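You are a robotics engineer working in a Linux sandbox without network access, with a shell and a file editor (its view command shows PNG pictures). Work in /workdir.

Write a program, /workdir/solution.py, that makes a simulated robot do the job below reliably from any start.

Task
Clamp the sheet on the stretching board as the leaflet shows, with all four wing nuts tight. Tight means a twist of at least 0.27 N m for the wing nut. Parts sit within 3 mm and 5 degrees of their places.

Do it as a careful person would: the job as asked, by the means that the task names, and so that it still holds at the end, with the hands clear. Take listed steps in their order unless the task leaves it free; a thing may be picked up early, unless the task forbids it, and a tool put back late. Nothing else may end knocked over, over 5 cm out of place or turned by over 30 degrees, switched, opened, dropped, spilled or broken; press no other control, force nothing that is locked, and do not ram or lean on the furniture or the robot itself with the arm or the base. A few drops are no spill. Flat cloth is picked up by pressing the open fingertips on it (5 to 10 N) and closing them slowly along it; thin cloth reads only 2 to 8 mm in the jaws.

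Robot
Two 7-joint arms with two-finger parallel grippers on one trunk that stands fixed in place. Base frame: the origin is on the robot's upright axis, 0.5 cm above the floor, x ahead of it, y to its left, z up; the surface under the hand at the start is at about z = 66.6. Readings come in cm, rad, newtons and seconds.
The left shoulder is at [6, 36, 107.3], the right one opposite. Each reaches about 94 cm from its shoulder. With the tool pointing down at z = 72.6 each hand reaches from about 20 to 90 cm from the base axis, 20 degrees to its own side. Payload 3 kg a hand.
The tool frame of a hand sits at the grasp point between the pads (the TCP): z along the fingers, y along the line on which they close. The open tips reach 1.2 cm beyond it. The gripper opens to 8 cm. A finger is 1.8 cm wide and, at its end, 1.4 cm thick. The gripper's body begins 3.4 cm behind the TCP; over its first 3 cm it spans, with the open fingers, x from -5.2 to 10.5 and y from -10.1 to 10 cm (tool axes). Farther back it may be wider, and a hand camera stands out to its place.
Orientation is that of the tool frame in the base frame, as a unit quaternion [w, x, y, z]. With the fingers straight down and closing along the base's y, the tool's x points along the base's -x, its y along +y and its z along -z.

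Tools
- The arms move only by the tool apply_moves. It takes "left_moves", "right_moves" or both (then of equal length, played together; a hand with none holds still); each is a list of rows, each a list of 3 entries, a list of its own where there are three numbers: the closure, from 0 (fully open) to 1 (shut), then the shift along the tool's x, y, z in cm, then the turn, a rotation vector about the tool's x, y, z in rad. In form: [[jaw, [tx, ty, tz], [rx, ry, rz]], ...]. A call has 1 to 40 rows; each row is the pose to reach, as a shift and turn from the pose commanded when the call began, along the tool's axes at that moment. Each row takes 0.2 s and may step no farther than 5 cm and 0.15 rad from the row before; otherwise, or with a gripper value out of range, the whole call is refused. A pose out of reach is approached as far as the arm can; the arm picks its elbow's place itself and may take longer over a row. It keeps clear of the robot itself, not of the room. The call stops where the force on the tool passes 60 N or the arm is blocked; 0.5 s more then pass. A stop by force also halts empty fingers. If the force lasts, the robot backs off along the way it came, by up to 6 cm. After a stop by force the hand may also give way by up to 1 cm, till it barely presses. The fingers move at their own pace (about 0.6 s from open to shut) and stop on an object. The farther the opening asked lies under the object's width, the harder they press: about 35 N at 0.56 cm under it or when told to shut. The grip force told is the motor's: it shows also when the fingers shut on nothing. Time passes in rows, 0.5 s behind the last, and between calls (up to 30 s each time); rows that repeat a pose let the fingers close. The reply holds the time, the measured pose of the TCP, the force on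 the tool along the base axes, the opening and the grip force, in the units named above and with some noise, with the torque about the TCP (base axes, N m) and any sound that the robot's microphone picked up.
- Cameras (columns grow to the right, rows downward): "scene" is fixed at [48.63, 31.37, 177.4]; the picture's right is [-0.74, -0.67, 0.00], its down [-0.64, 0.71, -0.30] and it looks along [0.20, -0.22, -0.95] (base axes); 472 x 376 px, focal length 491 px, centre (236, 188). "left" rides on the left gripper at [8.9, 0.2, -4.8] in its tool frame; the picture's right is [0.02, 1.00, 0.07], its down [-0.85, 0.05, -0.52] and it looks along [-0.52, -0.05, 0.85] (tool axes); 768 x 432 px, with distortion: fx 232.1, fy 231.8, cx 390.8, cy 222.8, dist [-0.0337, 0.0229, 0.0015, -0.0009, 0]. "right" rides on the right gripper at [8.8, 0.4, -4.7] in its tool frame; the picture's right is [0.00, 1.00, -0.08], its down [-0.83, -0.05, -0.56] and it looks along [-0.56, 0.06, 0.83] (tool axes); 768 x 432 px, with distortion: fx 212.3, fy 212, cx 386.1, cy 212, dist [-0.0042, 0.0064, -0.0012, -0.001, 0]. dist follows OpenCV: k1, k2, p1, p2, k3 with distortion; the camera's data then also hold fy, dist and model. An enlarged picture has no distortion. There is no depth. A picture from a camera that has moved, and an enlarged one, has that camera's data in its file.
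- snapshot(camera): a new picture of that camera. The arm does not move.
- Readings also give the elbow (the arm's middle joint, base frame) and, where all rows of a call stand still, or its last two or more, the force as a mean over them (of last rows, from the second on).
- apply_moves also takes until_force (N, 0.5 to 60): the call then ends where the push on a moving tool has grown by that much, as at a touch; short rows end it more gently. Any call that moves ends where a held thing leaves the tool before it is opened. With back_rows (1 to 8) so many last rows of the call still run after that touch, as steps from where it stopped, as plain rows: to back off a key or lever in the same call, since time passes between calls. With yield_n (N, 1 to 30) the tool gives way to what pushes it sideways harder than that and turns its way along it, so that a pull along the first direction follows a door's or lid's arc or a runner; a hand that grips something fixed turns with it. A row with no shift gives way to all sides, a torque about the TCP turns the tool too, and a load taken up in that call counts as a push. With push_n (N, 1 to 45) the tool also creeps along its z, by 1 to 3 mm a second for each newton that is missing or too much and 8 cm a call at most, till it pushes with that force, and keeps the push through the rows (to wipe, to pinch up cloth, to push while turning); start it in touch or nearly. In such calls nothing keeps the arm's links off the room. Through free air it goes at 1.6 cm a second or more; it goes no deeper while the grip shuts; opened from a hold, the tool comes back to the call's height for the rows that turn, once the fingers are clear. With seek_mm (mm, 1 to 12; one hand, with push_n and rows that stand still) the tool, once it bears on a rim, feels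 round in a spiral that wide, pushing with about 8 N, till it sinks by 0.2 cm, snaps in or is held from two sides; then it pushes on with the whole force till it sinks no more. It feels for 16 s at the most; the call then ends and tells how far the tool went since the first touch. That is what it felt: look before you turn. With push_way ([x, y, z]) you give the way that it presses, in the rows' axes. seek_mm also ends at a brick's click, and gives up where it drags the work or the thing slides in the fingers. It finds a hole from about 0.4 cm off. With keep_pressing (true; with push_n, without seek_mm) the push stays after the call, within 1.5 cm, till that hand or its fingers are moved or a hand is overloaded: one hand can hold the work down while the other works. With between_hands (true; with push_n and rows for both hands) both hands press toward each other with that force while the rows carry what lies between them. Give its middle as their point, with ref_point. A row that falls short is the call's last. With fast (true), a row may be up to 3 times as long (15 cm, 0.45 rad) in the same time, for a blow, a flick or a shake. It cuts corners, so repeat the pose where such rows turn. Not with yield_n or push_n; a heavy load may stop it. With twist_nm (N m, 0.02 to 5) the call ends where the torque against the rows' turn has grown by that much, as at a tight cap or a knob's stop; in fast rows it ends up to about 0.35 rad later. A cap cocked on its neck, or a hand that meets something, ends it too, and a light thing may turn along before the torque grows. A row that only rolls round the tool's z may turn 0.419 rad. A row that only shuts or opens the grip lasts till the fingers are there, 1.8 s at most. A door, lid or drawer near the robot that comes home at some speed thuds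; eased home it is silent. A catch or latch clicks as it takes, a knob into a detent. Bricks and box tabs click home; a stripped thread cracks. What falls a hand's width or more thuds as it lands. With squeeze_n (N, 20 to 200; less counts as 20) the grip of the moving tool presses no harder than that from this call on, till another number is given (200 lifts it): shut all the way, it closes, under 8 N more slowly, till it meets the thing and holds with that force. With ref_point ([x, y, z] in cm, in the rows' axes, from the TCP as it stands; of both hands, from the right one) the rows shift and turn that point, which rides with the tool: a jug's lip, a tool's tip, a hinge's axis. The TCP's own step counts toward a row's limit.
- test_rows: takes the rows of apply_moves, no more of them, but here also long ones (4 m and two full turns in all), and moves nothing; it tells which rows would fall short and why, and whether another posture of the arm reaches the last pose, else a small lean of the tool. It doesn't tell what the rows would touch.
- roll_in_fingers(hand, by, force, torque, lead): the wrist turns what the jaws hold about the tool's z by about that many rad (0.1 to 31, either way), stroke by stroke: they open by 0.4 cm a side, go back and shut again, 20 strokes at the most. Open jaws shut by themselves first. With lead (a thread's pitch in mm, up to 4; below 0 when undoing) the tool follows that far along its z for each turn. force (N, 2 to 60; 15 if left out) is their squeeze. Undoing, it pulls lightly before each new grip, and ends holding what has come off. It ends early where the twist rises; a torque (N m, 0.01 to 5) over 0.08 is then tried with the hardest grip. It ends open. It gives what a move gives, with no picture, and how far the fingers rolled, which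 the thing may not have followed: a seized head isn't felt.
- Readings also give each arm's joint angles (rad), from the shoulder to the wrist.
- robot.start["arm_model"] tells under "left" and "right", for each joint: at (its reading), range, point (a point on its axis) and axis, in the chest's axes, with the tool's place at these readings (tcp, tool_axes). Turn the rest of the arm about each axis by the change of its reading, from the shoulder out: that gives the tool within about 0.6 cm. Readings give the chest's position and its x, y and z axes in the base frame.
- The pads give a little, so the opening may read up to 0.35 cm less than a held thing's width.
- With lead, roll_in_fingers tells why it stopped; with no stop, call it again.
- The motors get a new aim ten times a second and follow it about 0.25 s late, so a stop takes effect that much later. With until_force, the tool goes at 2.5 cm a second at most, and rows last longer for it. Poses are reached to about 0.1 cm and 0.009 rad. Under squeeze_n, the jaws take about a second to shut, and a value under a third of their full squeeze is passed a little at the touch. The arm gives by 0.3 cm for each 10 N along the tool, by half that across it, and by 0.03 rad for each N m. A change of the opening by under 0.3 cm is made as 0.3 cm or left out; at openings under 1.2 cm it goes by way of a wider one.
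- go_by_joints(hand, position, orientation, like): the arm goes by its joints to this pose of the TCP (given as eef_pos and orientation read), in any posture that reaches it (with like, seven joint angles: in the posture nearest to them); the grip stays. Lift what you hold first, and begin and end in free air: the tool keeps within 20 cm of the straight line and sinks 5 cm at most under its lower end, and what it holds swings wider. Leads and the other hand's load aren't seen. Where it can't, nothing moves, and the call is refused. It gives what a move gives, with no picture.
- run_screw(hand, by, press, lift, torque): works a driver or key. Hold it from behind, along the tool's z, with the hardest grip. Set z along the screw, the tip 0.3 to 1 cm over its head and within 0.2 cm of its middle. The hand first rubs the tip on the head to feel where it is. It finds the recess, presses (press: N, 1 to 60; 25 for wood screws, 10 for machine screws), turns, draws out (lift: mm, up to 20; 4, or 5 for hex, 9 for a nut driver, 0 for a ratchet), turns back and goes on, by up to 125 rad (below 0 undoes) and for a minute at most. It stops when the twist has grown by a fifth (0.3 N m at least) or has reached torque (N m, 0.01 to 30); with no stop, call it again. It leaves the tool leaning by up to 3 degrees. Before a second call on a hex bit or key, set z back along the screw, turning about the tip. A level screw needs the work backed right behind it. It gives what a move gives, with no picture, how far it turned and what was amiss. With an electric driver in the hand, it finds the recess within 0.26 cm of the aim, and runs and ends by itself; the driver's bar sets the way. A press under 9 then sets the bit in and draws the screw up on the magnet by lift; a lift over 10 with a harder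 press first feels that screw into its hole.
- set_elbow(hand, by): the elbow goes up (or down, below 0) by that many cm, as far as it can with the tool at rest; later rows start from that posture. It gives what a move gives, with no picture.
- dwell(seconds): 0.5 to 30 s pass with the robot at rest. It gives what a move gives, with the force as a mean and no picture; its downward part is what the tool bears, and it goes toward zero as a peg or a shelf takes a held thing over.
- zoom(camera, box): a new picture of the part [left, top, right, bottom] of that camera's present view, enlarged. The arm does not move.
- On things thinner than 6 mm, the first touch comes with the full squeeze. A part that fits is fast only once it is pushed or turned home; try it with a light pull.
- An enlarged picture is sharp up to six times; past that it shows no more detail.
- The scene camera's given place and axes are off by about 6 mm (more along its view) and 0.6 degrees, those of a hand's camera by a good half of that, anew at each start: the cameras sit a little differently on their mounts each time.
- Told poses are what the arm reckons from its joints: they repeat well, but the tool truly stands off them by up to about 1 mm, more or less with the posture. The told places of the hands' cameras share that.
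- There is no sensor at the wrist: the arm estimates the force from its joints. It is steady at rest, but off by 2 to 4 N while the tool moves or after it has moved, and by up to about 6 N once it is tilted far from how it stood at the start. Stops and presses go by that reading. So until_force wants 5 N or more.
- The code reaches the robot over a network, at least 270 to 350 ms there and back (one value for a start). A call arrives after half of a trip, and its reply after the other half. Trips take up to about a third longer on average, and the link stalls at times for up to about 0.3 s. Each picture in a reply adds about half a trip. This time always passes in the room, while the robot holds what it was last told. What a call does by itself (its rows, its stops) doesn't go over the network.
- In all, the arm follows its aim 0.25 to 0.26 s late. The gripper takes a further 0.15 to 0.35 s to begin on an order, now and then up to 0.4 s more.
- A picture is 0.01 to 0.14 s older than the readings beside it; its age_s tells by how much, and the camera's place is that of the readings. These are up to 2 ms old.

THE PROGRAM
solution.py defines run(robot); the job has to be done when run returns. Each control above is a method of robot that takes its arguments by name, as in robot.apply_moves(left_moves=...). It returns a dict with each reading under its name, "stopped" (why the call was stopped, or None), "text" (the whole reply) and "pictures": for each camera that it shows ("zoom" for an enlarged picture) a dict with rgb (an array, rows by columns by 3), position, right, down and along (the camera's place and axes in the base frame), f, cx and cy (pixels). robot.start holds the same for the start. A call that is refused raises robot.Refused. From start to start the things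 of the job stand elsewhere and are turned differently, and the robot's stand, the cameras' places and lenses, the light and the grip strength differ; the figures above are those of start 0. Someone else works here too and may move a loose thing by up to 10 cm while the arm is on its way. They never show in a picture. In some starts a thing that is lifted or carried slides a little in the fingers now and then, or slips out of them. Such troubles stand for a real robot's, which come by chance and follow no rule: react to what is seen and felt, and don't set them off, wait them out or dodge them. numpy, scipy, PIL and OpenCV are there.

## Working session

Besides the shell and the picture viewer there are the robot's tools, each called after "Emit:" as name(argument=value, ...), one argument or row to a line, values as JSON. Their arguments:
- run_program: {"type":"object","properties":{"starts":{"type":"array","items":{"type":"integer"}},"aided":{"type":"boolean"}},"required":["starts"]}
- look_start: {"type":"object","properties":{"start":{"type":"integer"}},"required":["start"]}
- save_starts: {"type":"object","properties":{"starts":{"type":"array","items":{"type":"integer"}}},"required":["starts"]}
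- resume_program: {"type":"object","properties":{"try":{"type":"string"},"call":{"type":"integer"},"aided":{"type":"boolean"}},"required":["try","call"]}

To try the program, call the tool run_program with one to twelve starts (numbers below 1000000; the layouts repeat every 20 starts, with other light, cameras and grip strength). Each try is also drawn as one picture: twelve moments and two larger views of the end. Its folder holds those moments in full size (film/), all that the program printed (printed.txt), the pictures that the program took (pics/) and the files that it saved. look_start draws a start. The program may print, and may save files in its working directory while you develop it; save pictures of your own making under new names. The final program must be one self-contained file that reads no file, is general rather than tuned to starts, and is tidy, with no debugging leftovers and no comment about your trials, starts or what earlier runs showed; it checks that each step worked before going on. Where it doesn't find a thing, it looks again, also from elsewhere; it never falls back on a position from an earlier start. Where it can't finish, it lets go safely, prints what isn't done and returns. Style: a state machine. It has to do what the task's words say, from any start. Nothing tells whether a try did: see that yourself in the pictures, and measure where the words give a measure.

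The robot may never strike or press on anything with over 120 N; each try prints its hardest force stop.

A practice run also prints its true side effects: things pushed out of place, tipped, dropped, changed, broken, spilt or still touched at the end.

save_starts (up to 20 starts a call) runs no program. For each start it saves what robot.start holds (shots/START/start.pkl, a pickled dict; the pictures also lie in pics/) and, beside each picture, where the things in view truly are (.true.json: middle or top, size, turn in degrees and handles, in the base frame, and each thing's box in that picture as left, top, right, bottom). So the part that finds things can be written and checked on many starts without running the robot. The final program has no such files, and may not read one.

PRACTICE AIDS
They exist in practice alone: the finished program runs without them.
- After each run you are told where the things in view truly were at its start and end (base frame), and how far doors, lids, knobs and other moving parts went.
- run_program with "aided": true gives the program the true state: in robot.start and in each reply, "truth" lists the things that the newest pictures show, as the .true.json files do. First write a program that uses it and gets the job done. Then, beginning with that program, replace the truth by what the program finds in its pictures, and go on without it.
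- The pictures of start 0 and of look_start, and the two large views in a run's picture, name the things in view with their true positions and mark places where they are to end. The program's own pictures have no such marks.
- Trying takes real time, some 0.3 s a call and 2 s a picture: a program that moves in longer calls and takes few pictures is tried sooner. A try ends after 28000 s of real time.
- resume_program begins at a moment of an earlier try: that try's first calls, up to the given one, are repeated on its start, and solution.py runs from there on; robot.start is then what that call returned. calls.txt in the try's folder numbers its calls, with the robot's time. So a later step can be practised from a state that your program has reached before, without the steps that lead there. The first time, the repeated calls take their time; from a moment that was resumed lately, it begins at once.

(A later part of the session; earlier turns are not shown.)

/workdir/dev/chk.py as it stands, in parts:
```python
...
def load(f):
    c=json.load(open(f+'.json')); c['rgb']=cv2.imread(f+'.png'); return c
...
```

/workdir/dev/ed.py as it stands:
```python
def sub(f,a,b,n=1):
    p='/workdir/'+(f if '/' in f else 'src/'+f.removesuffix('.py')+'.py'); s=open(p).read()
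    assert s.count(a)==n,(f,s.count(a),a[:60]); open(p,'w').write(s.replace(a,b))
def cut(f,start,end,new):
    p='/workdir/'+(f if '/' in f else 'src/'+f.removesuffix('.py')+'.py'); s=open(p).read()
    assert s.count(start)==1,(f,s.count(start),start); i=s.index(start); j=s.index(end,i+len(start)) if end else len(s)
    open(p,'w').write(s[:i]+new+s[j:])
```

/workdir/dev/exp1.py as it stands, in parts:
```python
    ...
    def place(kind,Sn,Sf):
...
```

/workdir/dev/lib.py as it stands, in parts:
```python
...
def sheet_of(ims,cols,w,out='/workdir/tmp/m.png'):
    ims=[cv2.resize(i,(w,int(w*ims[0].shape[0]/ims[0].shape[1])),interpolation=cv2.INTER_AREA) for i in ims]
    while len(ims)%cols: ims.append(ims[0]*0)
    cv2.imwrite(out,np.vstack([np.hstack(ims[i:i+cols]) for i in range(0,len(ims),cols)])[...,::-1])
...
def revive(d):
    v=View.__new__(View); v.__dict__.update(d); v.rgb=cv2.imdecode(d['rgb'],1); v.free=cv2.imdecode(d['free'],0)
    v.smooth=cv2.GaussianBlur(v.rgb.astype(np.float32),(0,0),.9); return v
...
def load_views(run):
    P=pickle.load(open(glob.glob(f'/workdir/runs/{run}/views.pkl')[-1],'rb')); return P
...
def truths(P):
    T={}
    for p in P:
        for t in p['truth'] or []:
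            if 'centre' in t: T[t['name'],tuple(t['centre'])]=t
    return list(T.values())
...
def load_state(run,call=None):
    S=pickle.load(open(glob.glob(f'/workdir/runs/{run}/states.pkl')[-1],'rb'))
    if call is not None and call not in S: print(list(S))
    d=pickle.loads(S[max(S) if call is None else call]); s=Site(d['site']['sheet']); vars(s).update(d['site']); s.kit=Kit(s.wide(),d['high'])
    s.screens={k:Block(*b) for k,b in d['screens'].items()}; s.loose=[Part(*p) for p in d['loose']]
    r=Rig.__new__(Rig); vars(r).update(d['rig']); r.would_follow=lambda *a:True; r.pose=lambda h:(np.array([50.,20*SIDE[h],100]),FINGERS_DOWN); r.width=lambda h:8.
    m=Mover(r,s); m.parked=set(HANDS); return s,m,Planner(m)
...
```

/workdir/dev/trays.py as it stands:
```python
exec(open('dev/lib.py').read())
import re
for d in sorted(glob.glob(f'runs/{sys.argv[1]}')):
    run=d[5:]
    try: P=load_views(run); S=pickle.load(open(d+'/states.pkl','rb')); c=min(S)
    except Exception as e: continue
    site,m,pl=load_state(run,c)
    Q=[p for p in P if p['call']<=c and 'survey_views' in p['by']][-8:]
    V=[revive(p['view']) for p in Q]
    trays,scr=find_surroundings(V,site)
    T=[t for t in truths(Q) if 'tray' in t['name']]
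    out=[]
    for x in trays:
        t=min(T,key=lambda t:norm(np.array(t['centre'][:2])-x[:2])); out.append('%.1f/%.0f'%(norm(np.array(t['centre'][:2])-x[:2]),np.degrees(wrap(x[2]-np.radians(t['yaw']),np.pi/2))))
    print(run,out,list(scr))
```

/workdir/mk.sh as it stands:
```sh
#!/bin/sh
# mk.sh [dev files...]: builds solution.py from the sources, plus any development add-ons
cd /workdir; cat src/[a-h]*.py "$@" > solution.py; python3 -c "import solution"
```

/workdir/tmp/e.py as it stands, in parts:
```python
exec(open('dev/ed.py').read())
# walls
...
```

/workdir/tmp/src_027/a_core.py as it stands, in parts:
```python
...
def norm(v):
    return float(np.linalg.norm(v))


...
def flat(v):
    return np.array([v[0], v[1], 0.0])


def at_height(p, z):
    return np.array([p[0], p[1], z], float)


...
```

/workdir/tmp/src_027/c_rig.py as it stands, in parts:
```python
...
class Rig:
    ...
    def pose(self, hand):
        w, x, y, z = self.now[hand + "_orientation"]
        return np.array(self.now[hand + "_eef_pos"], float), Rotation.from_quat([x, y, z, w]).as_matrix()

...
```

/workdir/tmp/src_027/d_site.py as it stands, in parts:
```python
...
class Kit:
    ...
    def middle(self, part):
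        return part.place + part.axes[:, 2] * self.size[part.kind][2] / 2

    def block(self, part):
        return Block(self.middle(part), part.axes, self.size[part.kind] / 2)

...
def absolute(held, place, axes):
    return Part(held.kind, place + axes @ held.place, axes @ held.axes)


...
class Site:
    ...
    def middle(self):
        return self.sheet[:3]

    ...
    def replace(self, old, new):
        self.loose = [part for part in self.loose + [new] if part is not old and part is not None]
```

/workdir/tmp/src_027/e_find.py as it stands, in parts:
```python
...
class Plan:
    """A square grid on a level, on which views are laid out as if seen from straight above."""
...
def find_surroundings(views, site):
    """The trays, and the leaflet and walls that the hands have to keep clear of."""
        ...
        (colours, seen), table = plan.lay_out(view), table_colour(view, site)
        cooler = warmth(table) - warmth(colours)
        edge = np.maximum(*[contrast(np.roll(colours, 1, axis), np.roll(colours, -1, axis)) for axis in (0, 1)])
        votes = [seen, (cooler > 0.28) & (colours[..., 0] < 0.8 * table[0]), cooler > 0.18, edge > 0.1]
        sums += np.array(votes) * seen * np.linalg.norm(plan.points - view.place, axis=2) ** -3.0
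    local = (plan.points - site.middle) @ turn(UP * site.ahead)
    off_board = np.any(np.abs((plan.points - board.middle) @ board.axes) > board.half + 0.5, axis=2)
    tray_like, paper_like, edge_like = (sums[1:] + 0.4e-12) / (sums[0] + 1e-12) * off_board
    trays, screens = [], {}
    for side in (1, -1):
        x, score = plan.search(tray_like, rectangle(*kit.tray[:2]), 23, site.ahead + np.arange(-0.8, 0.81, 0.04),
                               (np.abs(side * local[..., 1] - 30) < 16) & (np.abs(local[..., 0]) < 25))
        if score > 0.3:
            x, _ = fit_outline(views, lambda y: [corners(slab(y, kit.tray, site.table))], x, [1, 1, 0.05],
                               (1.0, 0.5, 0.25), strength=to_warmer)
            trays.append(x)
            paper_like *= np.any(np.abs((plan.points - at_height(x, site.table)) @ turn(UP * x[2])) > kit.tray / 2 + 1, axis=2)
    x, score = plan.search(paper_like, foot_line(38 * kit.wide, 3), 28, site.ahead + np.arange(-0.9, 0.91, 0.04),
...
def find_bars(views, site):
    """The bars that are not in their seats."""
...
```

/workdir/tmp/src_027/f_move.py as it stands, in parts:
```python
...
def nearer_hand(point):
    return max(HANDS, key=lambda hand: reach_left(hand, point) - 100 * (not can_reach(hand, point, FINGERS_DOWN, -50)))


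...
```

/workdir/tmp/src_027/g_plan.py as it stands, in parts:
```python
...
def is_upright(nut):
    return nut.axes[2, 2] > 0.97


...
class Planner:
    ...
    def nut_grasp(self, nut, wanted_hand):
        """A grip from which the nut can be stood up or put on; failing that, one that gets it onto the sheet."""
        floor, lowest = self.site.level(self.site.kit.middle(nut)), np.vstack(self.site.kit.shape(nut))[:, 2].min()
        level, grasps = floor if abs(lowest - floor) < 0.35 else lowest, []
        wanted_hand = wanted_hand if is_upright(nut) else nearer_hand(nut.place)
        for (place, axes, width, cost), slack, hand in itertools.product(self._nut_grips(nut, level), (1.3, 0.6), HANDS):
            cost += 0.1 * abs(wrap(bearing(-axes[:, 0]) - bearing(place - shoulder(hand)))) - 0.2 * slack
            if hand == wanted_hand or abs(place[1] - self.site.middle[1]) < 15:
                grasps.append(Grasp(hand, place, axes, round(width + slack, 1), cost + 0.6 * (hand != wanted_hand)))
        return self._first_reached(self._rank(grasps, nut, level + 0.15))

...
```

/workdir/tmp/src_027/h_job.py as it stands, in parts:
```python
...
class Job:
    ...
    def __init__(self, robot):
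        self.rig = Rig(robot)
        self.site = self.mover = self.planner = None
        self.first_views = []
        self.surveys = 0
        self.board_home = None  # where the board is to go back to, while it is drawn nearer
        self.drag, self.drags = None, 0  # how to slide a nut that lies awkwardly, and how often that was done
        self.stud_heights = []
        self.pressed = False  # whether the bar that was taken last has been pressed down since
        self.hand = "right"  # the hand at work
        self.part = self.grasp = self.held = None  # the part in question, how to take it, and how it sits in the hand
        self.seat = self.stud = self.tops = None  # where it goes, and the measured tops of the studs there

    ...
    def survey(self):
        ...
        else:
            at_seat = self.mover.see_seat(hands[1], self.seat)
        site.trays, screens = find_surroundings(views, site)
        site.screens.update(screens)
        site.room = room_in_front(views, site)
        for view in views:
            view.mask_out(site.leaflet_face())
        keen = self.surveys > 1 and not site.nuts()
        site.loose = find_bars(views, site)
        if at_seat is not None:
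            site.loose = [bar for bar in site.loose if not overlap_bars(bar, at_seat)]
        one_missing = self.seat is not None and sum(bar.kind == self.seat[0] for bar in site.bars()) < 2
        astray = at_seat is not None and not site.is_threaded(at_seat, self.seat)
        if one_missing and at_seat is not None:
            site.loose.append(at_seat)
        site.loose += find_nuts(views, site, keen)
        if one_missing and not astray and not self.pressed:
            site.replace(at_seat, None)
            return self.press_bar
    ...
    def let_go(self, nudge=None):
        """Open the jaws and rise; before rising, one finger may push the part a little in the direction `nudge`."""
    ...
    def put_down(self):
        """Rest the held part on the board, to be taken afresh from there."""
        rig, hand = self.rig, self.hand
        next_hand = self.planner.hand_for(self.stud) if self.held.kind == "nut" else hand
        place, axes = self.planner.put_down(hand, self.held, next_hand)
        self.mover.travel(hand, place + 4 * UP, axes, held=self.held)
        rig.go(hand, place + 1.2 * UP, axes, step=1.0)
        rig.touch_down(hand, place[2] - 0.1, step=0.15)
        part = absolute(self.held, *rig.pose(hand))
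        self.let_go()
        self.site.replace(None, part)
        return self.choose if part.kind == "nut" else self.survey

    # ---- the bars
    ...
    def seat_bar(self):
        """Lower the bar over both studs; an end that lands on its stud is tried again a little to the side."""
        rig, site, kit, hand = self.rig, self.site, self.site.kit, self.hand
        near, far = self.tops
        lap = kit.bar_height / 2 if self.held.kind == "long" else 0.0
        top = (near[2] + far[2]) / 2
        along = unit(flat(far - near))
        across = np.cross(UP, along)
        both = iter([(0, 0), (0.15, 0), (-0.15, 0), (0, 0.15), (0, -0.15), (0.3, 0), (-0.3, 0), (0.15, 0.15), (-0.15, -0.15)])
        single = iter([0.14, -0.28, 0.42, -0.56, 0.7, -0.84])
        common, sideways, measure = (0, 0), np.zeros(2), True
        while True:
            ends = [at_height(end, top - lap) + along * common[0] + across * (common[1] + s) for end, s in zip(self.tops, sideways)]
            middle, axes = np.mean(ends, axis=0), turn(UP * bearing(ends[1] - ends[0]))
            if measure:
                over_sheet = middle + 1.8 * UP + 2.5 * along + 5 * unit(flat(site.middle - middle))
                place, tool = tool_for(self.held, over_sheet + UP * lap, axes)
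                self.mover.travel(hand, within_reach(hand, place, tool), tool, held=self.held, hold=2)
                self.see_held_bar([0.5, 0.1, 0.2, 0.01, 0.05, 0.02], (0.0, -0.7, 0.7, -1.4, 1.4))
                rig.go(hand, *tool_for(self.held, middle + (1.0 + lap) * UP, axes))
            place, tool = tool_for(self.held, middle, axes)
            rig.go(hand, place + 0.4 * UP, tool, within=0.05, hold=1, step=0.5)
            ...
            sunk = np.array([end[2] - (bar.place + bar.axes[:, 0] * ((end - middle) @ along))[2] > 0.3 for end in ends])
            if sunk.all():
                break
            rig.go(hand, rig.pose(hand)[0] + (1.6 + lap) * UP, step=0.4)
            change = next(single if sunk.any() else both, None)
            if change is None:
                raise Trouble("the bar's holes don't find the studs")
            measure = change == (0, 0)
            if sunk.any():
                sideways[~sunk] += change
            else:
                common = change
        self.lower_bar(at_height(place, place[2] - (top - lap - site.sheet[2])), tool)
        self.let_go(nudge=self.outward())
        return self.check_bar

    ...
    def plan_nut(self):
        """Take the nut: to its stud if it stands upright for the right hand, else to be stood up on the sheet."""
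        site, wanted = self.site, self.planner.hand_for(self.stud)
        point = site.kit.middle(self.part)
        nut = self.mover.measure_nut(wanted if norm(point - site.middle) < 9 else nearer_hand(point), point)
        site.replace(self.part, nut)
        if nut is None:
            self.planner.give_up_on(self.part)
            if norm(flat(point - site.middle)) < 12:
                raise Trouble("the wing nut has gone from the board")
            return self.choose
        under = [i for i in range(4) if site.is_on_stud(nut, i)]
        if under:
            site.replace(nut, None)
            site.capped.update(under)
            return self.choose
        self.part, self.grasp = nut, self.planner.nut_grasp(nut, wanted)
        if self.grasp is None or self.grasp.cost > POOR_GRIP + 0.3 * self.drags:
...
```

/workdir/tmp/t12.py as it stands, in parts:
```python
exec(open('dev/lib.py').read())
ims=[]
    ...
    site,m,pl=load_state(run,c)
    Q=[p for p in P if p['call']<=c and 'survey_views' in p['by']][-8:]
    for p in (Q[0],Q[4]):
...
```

View /workdir/tmp/m.png

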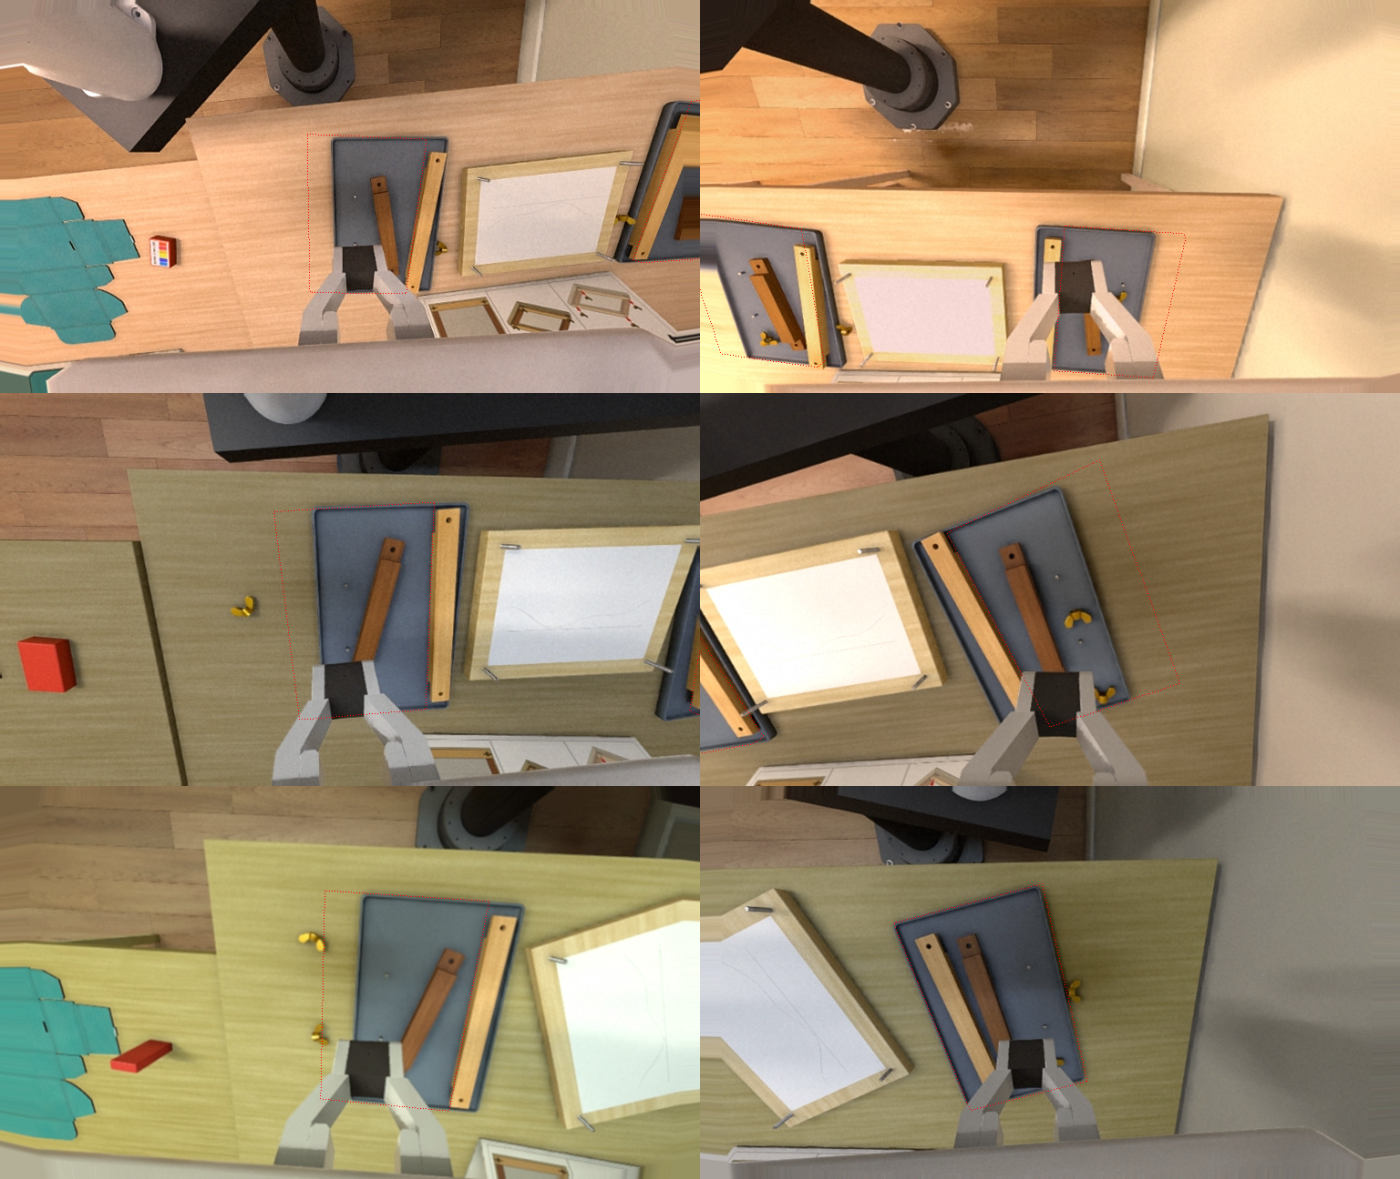

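```bash
cd /workdir && cat > tmp/e1.py <<'E'
exec(open('dev/ed.py').read())
sub('e_find','''    trays, screens = [], {}
''','''    for bar in (site.kit.block(part) for part in site.loose if part.kind != "nut"):  # a bar may hide a tray's rim
        tray_like[np.all(np.abs((plan.points - bar.middle) @ bar.axes) < bar.half + [0.8, 0.8, 1.5], axis=2) & off_board] = 0.8
    trays, screens = [], {}
''')
sub('h_job','''        site.loose = find_bars(views, site)
''','''        site.loose = find_bars(views, site)
        site.trays, _ = find_surroundings(views, site)  # again, now that the bars in them are known
''')
sub('g_plan','''            if hand == wanted_hand or abs(place[1] - self.site.middle[1]) < 15:''','''            if hand == nearer or abs(place[1] - self.site.middle[1]) < 15 + 10 * (hand == wanted_hand):''')
sub('g_plan','''        wanted_hand = wanted_hand if is_upright(nut) else nearer_hand(nut.place)
''','''        nearer = nearer_hand(nut.place)
        wanted_hand = wanted_hand if is_upright(nut) else nearer
''')
sub('h_job','''        single = iter([0.14, -0.28, 0.42, -0.56, 0.7, -0.84])
        common, sideways, measure = (0, 0), np.zeros(2), True
''','''        single = iter([(0, 0.14), (0, -0.14), (0.14, 0), (-0.14, 0), (0, 0.28), (0, -0.28), (0, 0.42), (0, -0.42)])
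        common, lengthwise, sideways, measure = (0, 0), 0.0, np.zeros(2), True
''')
sub('h_job','''            ends = [at_height(end, top - lap) + along * common[0] + across * (common[1] + s) for end, s in zip(self.tops, sideways)]
''','''            ends = [at_height(end, top - lap) + along * lengthwise + across * s for end, s in zip(self.tops, sideways)]
''')
sub('h_job','''            if sunk.any():
                sideways[~sunk] += change
            else:
                common = change
''','''            if sunk.any():
                lengthwise, sideways[~sunk] = np.add(common, change)
            else:
                lengthwise, sideways[:] = common = change
''')
sub('h_job','''            if norm(flat(point - site.middle)) < 12:
''','''            if self.part is self.rested:
''')
sub('h_job','''        part = absolute(self.held, *rig.pose(hand))
        self.let_go()
        self.site.replace(None, part)
        return self.choose if part.kind == "nut" else self.survey
''','''        self.rested = absolute(self.held, *rig.pose(hand))
        self.let_go()
        self.site.replace(None, self.rested)
        return self.choose if self.rested.kind == "nut" else self.survey
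''')
sub('h_job','''        self.seat = self.stud = self.tops = None''','''        self.rested = None  # the part that was last put down on the board
        self.seat = self.stud = self.tops = None''')
E
python3 tmp/e1.py && python3 dev/trays.py '02[67]_*' | cut -c1-45
```

```text
026_start161 ['0.4/0', '0.3/-0'] ['leaflet', 
026_start163 ['0.3/-0', '0.1/-0'] ['leaflet',
026_start165 ['4.8/-0', '0.3/0'] ['leaflet', 
026_start167 ['0.2/0', '0.3/0'] ['leaflet', '
026_start168 ['0.2/-0', '0.3/-0'] ['leaflet',
026_start169 ['0.2/1', '0.1/-0'] ['leaflet', 
026_start170 ['0.4/0', '0.2/0'] ['leaflet', '
026_start173 ['0.3/1', '0.4/0'] ['leaflet', '
026_start174 ['0.4/1', '0.2/-1'] ['leaflet', 
026_start175 ['0.2/0', '0.3/0'] ['leaflet', '
026_start178 ['0.2/-1', '0.2/0'] ['leaflet', 
027_start161 ['0.4/0', '0.3/-0'] ['leaflet', 
027_start163 ['0.4/-0', '0.1/-0'] ['leaflet',
027_start165 ['4.9/-0', '0.3/0'] ['leaflet', 
027_start168 ['0.2/-0', '0.3/-0'] ['leaflet',
027_start170 ['0.3/0', '0.2/0'] ['leaflet', '
027_start172 ['0.4/-0', '0.3/0'] ['leaflet', 
027_start178 ['0.3/-1', '0.3/0'] ['leaflet', 
027_start180 ['0.1/0', '0.1/-0'] ['leaflet', 
027_start182 ['0.3/-0', '0.3/1'] ['leaflet', 
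027_start184 ['0.3/0', '0.2/-0'] ['leaflet', 
027_start186 ['0.2/-1', '0.2/-0'] ['leaflet',
027_start191 ['0.5/-0', '0.5/-0'] ['leaflet',
```

```bash
cd /workdir && grep -E "nut_grasp|measure_nut|_drag|put_down ->|squeeze|!!|check_nut" runs/027_start165/log.txt | sed 's/  */ /g;s/{.squeeze_n.: \([0-9]*\)}.*Mz/sq\1/' | cut -c1-150 | sed -n 8,75p
```

```text
 555.4 #260 !! check_bar the bar isn't on its studs
 648.8 #311 l sq200 0.14 w 2.74 
 759.7 #363 r sq200 -0.09 w 2.7 
 844.3 #403 measure_nut -> nut[91.74 17.22 79.62] x[0.44 0.83 0.34] z[ 0.87 -0.49 0.09] TRUE [92.5, 16.8, 79.7] y63.0 t85
 844.3 #404 nut_grasp -> grasp left [91.22 16.02 80.42] yaw -2.84 pitch 0.60 open 3.6 cost 4.68 
 844.3 #406 nut_drag -> (left, [92.37 16.88 81.78], yaw -2.88 pitch 0.80, [-4.5 0. 0. ]) 
 916.5 #434 measure_nut -> nut[90.92 17.38 78.94] x[-0.03 1. 0.01] z[ 0.02 -0.01 1. ] TRUE [90.9, 17.4, 79.9] y91.0 t0
 916.5 #435 nut_grasp -> grasp left [90.12 17. 80.4 ] yaw -2.72 pitch 0.78 open 4.2 cost 4.01 
 916.5 #436 nut_drag -> (left, [91.42 17.41 81.63], yaw -2.88 pitch 0.55, [-4.5 0. 0. ]) 
 989.5 #465 measure_nut -> nut[89.84 17.26 80.01] x[-0.33 -0.94 0.01] z[-0.83 0.29 -0.48] TRUE [88.9, 17.6, 79.5] y71.0 t120
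 989.5 #466 nut_grasp -> grasp left [88.72 17.72 80.42] yaw -2.69 pitch 0.60 open 4.3 cost 3.78 
 989.5 #467 nut_drag -> (left, [89.81 17.67 81.86], yaw -2.62 pitch 0.55, [-3.9 -2.25 0. ]) 
1062.5 #496 measure_nut -> nut[85.8 15.63 80.17] x[-0.39 -0.92 0.02] z[-0.79 0.32 -0.52] TRUE [85.0, 16.0, 79.5] y68.0 t120
1062.5 #501 nut_grasp -> grasp left [85.02 15.2 80.49] yaw -1.18 pitch -0.30 open 4.3 cost 3.38 
1078.2 #506 l sq25 0.15 w 2.81 
1079.8 #508 put_down -> ([65.61 11.65 82.1 ], yaw -0.79 pitch 0.00) 
1090.9 #513 put_down -> choose 
1096.6 #517 measure_nut -> nut[65.94 12.61 82.09] x[-0.02 -1. 0.02] z[-0.85 0. -0.52] TRUE [65.1, 12.7, 81.5] y90.0 t120
1096.6 #518 nut_grasp -> grasp left [64.76 12.62 82.1 ] yaw -0.02 pitch 0.00 open 5.0 cost 1.13 
1109.9 #523 l sq25 0.28 w 3.64 
1111.2 #525 put_down -> ([65.2 12.44 82.25], yaw -0.00 pitch 0.55) 
1121.8 #530 put_down -> choose 
1128.1 #534 measure_nut -> nut[65.72 12.43 82.08] x[ 0.02 -1. 0.01] z[-0.85 -0.02 -0.52] TRUE [64.8, 12.5, 81.5] y92.0 t120
1128.1 #535 nut_grasp -> grasp left [64.53 12.4 82.1 ] yaw 0.02 pitch 0.00 open 5.0 cost 1.13 
1141.0 #540 l sq25 0.22 w 3.64 
1142.5 #542 put_down -> ([65.22 12.46 82.25], yaw -0.00 pitch 0.55) 
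1152.5 #547 put_down -> choose 
1158.8 #551 measure_nut -> nut[65.57 12.47 82.11] x[ 0.01 -1. 0.01] z[-0.85 -0.02 -0.52] TRUE [64.7, 12.5, 81.5] y91.0 t120
1158.8 #552 nut_grasp -> grasp left [64.39 12.45 82.1 ] yaw 0.01 pitch 0.00 open 5.0 cost 1.13 
1172.4 #557 l sq25 0.23 w 3.64 
1173.8 #559 put_down -> ([65.08 12.45 82.29], yaw -0.00 pitch 0.55) 
1184.2 #564 put_down -> choose 
1190.5 #568 measure_nut -> nut[66.19 12.2 81.66] x[ 0.01 -0.95 -0.3 ] z[-1. -0.01 0.01] TRUE [65.2, 12.2, 81.6] y90.0 t90
1190.5 #569 nut_grasp -> grasp left [65.01 12.19 82.24] yaw 0.01 pitch -0.18 open 4.9 cost 0.53 
1204.3 #574 l sq25 0.17 w 3.53 
1205.7 #576 put_down -> ([65.55 12.56 82.58], yaw 0.26 pitch 0.80) 
1216.6 #581 put_down -> choose 
1223.6 #585 measure_nut -> nut[66.02 12.79 80.88] x[ 0.01 1. -0. ] z[0.01 0. 1. ] TRUE [66.0, 12.8, 81.8] y89.0 t0
1223.6 #586 nut_grasp -> grasp left [66.03 12.79 82.72] yaw -0.01 pitch 0.00 open 5.0 cost -0.22 
1247.9 #597 l sq200 0.36 w 3.6 
1286.0 #615 l sq200 0.15 w 1.4 
1293.6 #618 l sq200 0.05 w 1.4 
1301.8 #621 l sq200 0.03 w 1.4 
1310.5 #624 l sq200 0.04 w 1.4 
1319.0 #627 l sq200 0.07 w 1.4 
1327.6 #630 l sq200 0.17 w 1.4 
1336.3 #633 l sq200 0.06 w 1.37 
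1344.7 #636 l sq200 0.07 w 1.37 
1353.1 #639 l sq200 0.06 w 1.37 
1361.6 #642 l sq200 0.02 w 1.37 
1369.9 #645 l sq200 0.1 w 1.37 
1378.6 #648 l sq200 -0.04 w 1.37 
1387.9 #652 l sq200 0.43 w 1.37 
1394.1 #656 turn_nut -> check_nut 
1403.8 #661 measure_nut -> nut[80.04 18.53 82.52] x[ 0.99 -0.11 -0.01] z[0.01 0.01 1. ] TRUE [80.1, 18.6, 83.4] y174.0 t0
1403.8 #661 check_nut -> choose 
1427.8 #668 l sq200 0.23 w 0.54 
1491.1 #696 measure_nut -> nut[ 73.23 -14.24 79.64] x[ 0.72 -0.63 -0.29] z[-0.66 -0.75 0.01] TRUE [72.6, -14.9, 79.6] y-43.0 t90
1491.1 #697 nut_grasp -> grasp right [ 72.48 -15.1 80.36] yaw 0.85 pitch -0.36 open 4.9 cost 0.87 
1504.4 #702 r sq25 0.08 w 3.53 
1506.0 #704 put_down -> ([74.66 -1.48 82.55], yaw -1.05 pitch 0.64) 
1518.6 #709 put_down -> choose 
1526.5 #713 measure_nut -> nut[74.8 -2.01 80.92] x[ 0.97 0.24 -0.01] z[ 0.01 -0. 1. ] TRUE [74.8, -2.0, 81.8] y-166.0 t0
1526.5 #714 nut_grasp -> grasp right [74.81 -2.02 82.75] yaw 1.82 pitch 0.00 open 5.0 cost -0.12 
1554.6 #725 r sq200 0.12 w 3.6 
1590.4 #741 r sq200 0.13 w 1.4 
1597.7 #744 r sq200 0.05 w 1.4 
1605.9 #747 r sq200 0.19 w 1.4 
```

```bash
cd /workdir && cat > tmp/t13.py <<'E'
exec(open('dev/lib.py').read())
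run='027_start165'; d='runs/'+run; P=load_views(run); S=pickle.load(open(d+'/states.pkl','rb')); c=min(S)
site,m,pl=load_state(run,c)
Q=[p for p in P if p['call']<=c and 'survey_views' in p['by']][-8:]
V=[revive(p['view']) for p in Q]
ims=[]
_s=Plan.search
def s(self,image,*a,**k):
    r=_s(self,image,*a,**k); print(r); ims.append(np.repeat((image*255).clip(0,255).astype(np.uint8)[...,None],3,2)); return r
Plan.search=s
print(find_surroundings(V,site)[0], [(p.kind,p.place) for p in site.loose], [(t['name'],t['centre']) for t in truths(Q) if 'tray' in t['name']])
sheet_of(ims[:1],1,680)
E
python3 tmp/t13.py
```

```text
(array([98.585, 33.537, -0.654]), 0.6334068179130554)
(array([ 60.585, -19.963,  -0.694]), 0.685627818107605)
(array([92.085, -6.963, -0.594]), 0.8926779627799988)
(array([113.085,  57.037,   0.927]), 0.9792664051055908)
(array([ 25.585, -42.963,  -2.515]), 0.3800363540649414)
[array([98.451, 34.015, -0.665]), array([ 60.604, -19.735,  -0.714])] [('long', array([ 65.749, -15.039,  79.657])), ('short', array([96.365, 30.379, 79.396])), ('short', array([ 61.369, -20.874,  79.582])), ('nut', array([92.364, 16.875, 78.949])), ('nut', array([ 72.796, -14.816,  78.949])), ('nut', array([96.393, 35.916, 79.525])), ('nut', array([ 65.208, -29.665,  79.525])), ('nut', array([94.718, 19.874, 78.949])), ('nut', array([72.664, 39.601, 78.949])), ('nut', array([82.232, 31.918, 78.949])), ('nut', array([82.533, 28.379, 80.618]))] [('wing nut tray', [60.3, -19.7, 79.5]), ('clamp bar tray', [95.3, 30.2, 79.5])]
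```

View /workdir/tmp/m.png

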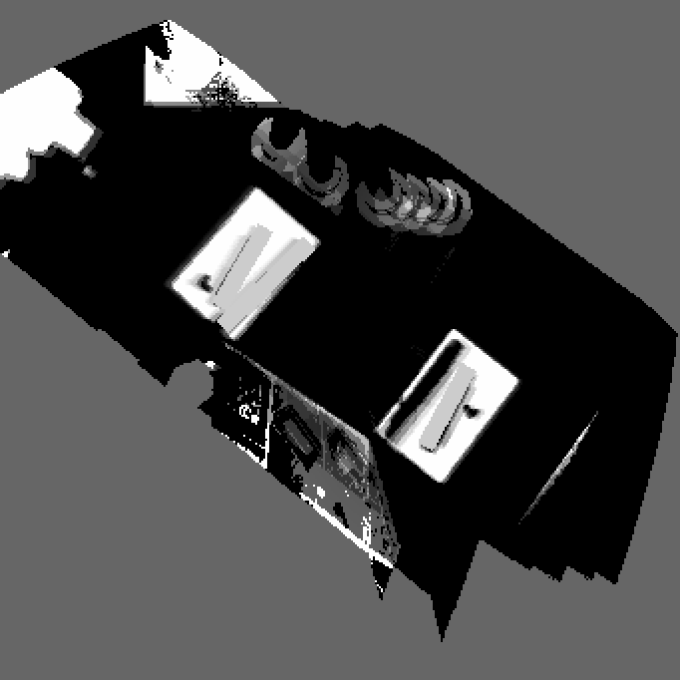

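```bash
cd /workdir && cat > tmp/e2.py <<'E'
exec(open('dev/ed.py').read())
sub('e_find','''    for bar in (site.kit.block(part) for part in site.loose if part.kind != "nut"):  # a bar may hide a tray's rim
        tray_like[np.all(np.abs((plan.points - bar.middle) @ bar.axes) < bar.half + [0.8, 0.8, 1.5], axis=2) & off_board] = 0.8
''','''    brush = cv2.getStructuringElement(cv2.MORPH_ELLIPSE, (15, 15))  # wide enough to cover the bars in a tray
    tray_like = cv2.morphologyEx(tray_like, cv2.MORPH_CLOSE, brush)
''')
sub('h_job','''        site.trays, _ = find_surroundings(views, site)  # again, now that the bars in them are known
''','')
E
python3 tmp/e2.py && python3 dev/trays.py '02[467]_*' | cut -c1-65
```

```text
024_start160 ['0.1/-0', '0.1/-0'] ['leaflet', 'wall 1']
024_start162 ['0.4/-0', '0.3/1'] ['leaflet', 'wall 1']
024_start164 ['0.3/0', '0.4/-0'] ['leaflet', 'wall 1']
024_start165 ['0.2/0', '0.3/0'] ['leaflet', 'wall 1']
024_start166 ['0.3/-1', '0.1/-0'] ['leaflet', 'wall 1']
024_start170 ['0.3/0', '0.1/0'] ['leaflet', 'wall 1']
024_start171 ['0.3/-0', '0.4/0'] ['leaflet', 'wall 1']
024_start173 ['0.3/1', '0.5/0'] ['leaflet', 'wall 1']
024_start175 ['0.2/0', '0.3/0'] ['leaflet', 'wall 1']
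024_start176 ['0.1/-1', '0.1/0'] ['leaflet', 'wall 1']
024_start177 ['0.2/0', '0.2/0'] ['leaflet', 'wall 1']
024_start179 ['0.4/1', '0.2/1'] ['leaflet', 'wall 1']
026_start161 ['0.4/0', '0.3/-0'] ['leaflet', 'wall 1']
026_start163 ['0.3/-0', '0.1/-0'] ['leaflet', 'wall 1']
026_start165 ['0.2/0', '0.3/0'] ['leaflet', 'wall 1']
026_start167 ['0.2/0', '0.3/0'] ['leaflet', 'wall 1']
026_start168 ['0.3/-0', '0.3/-0'] ['leaflet', 'wall 1']
026_start169 ['0.2/1', '0.1/-0'] ['leaflet', 'wall 1']
026_start170 ['0.4/0', '0.2/0'] ['leaflet', 'wall 1']
026_start173 ['0.3/1', '0.4/0'] ['leaflet', 'wall 1']
026_start174 ['0.5/0', '0.2/-1'] ['leaflet', 'wall 1']
026_start175 ['0.2/0', '0.3/0'] ['leaflet', 'wall 1']
026_start178 ['0.2/-1', '0.2/0'] ['leaflet', 'wall 1']
027_start161 ['0.4/0', '0.3/-0'] ['leaflet', 'wall 1']
027_start163 ['0.4/-0', '0.1/-0'] ['leaflet', 'wall 1']
027_start165 ['0.2/0', '0.3/0'] ['leaflet', 'wall 1']
027_start168 ['0.2/-0', '0.3/-0'] ['leaflet', 'wall 1']
027_start170 ['0.3/0', '0.2/0'] ['leaflet', 'wall 1']
027_start172 ['0.4/-0', '0.5/0'] ['leaflet', 'wall 1']
027_start178 ['0.3/-1', '0.3/0'] ['leaflet', 'wall 1']
027_start180 ['0.1/0', '0.1/-0'] ['leaflet', 'wall 1']
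027_start182 ['0.3/-0', '0.2/0'] ['leaflet', 'wall 1']
027_start184 ['0.3/0', '0.2/-0'] ['leaflet', 'wall 1']
027_start186 ['0.2/-1', '0.2/-0'] ['leaflet', 'wall 1']
027_start191 ['0.5/-0', '0.5/-0'] ['leaflet', 'wall 1']
```

```bash
cd /workdir && ./mk.sh dev/tail.py && echo built
```

```text
built
```

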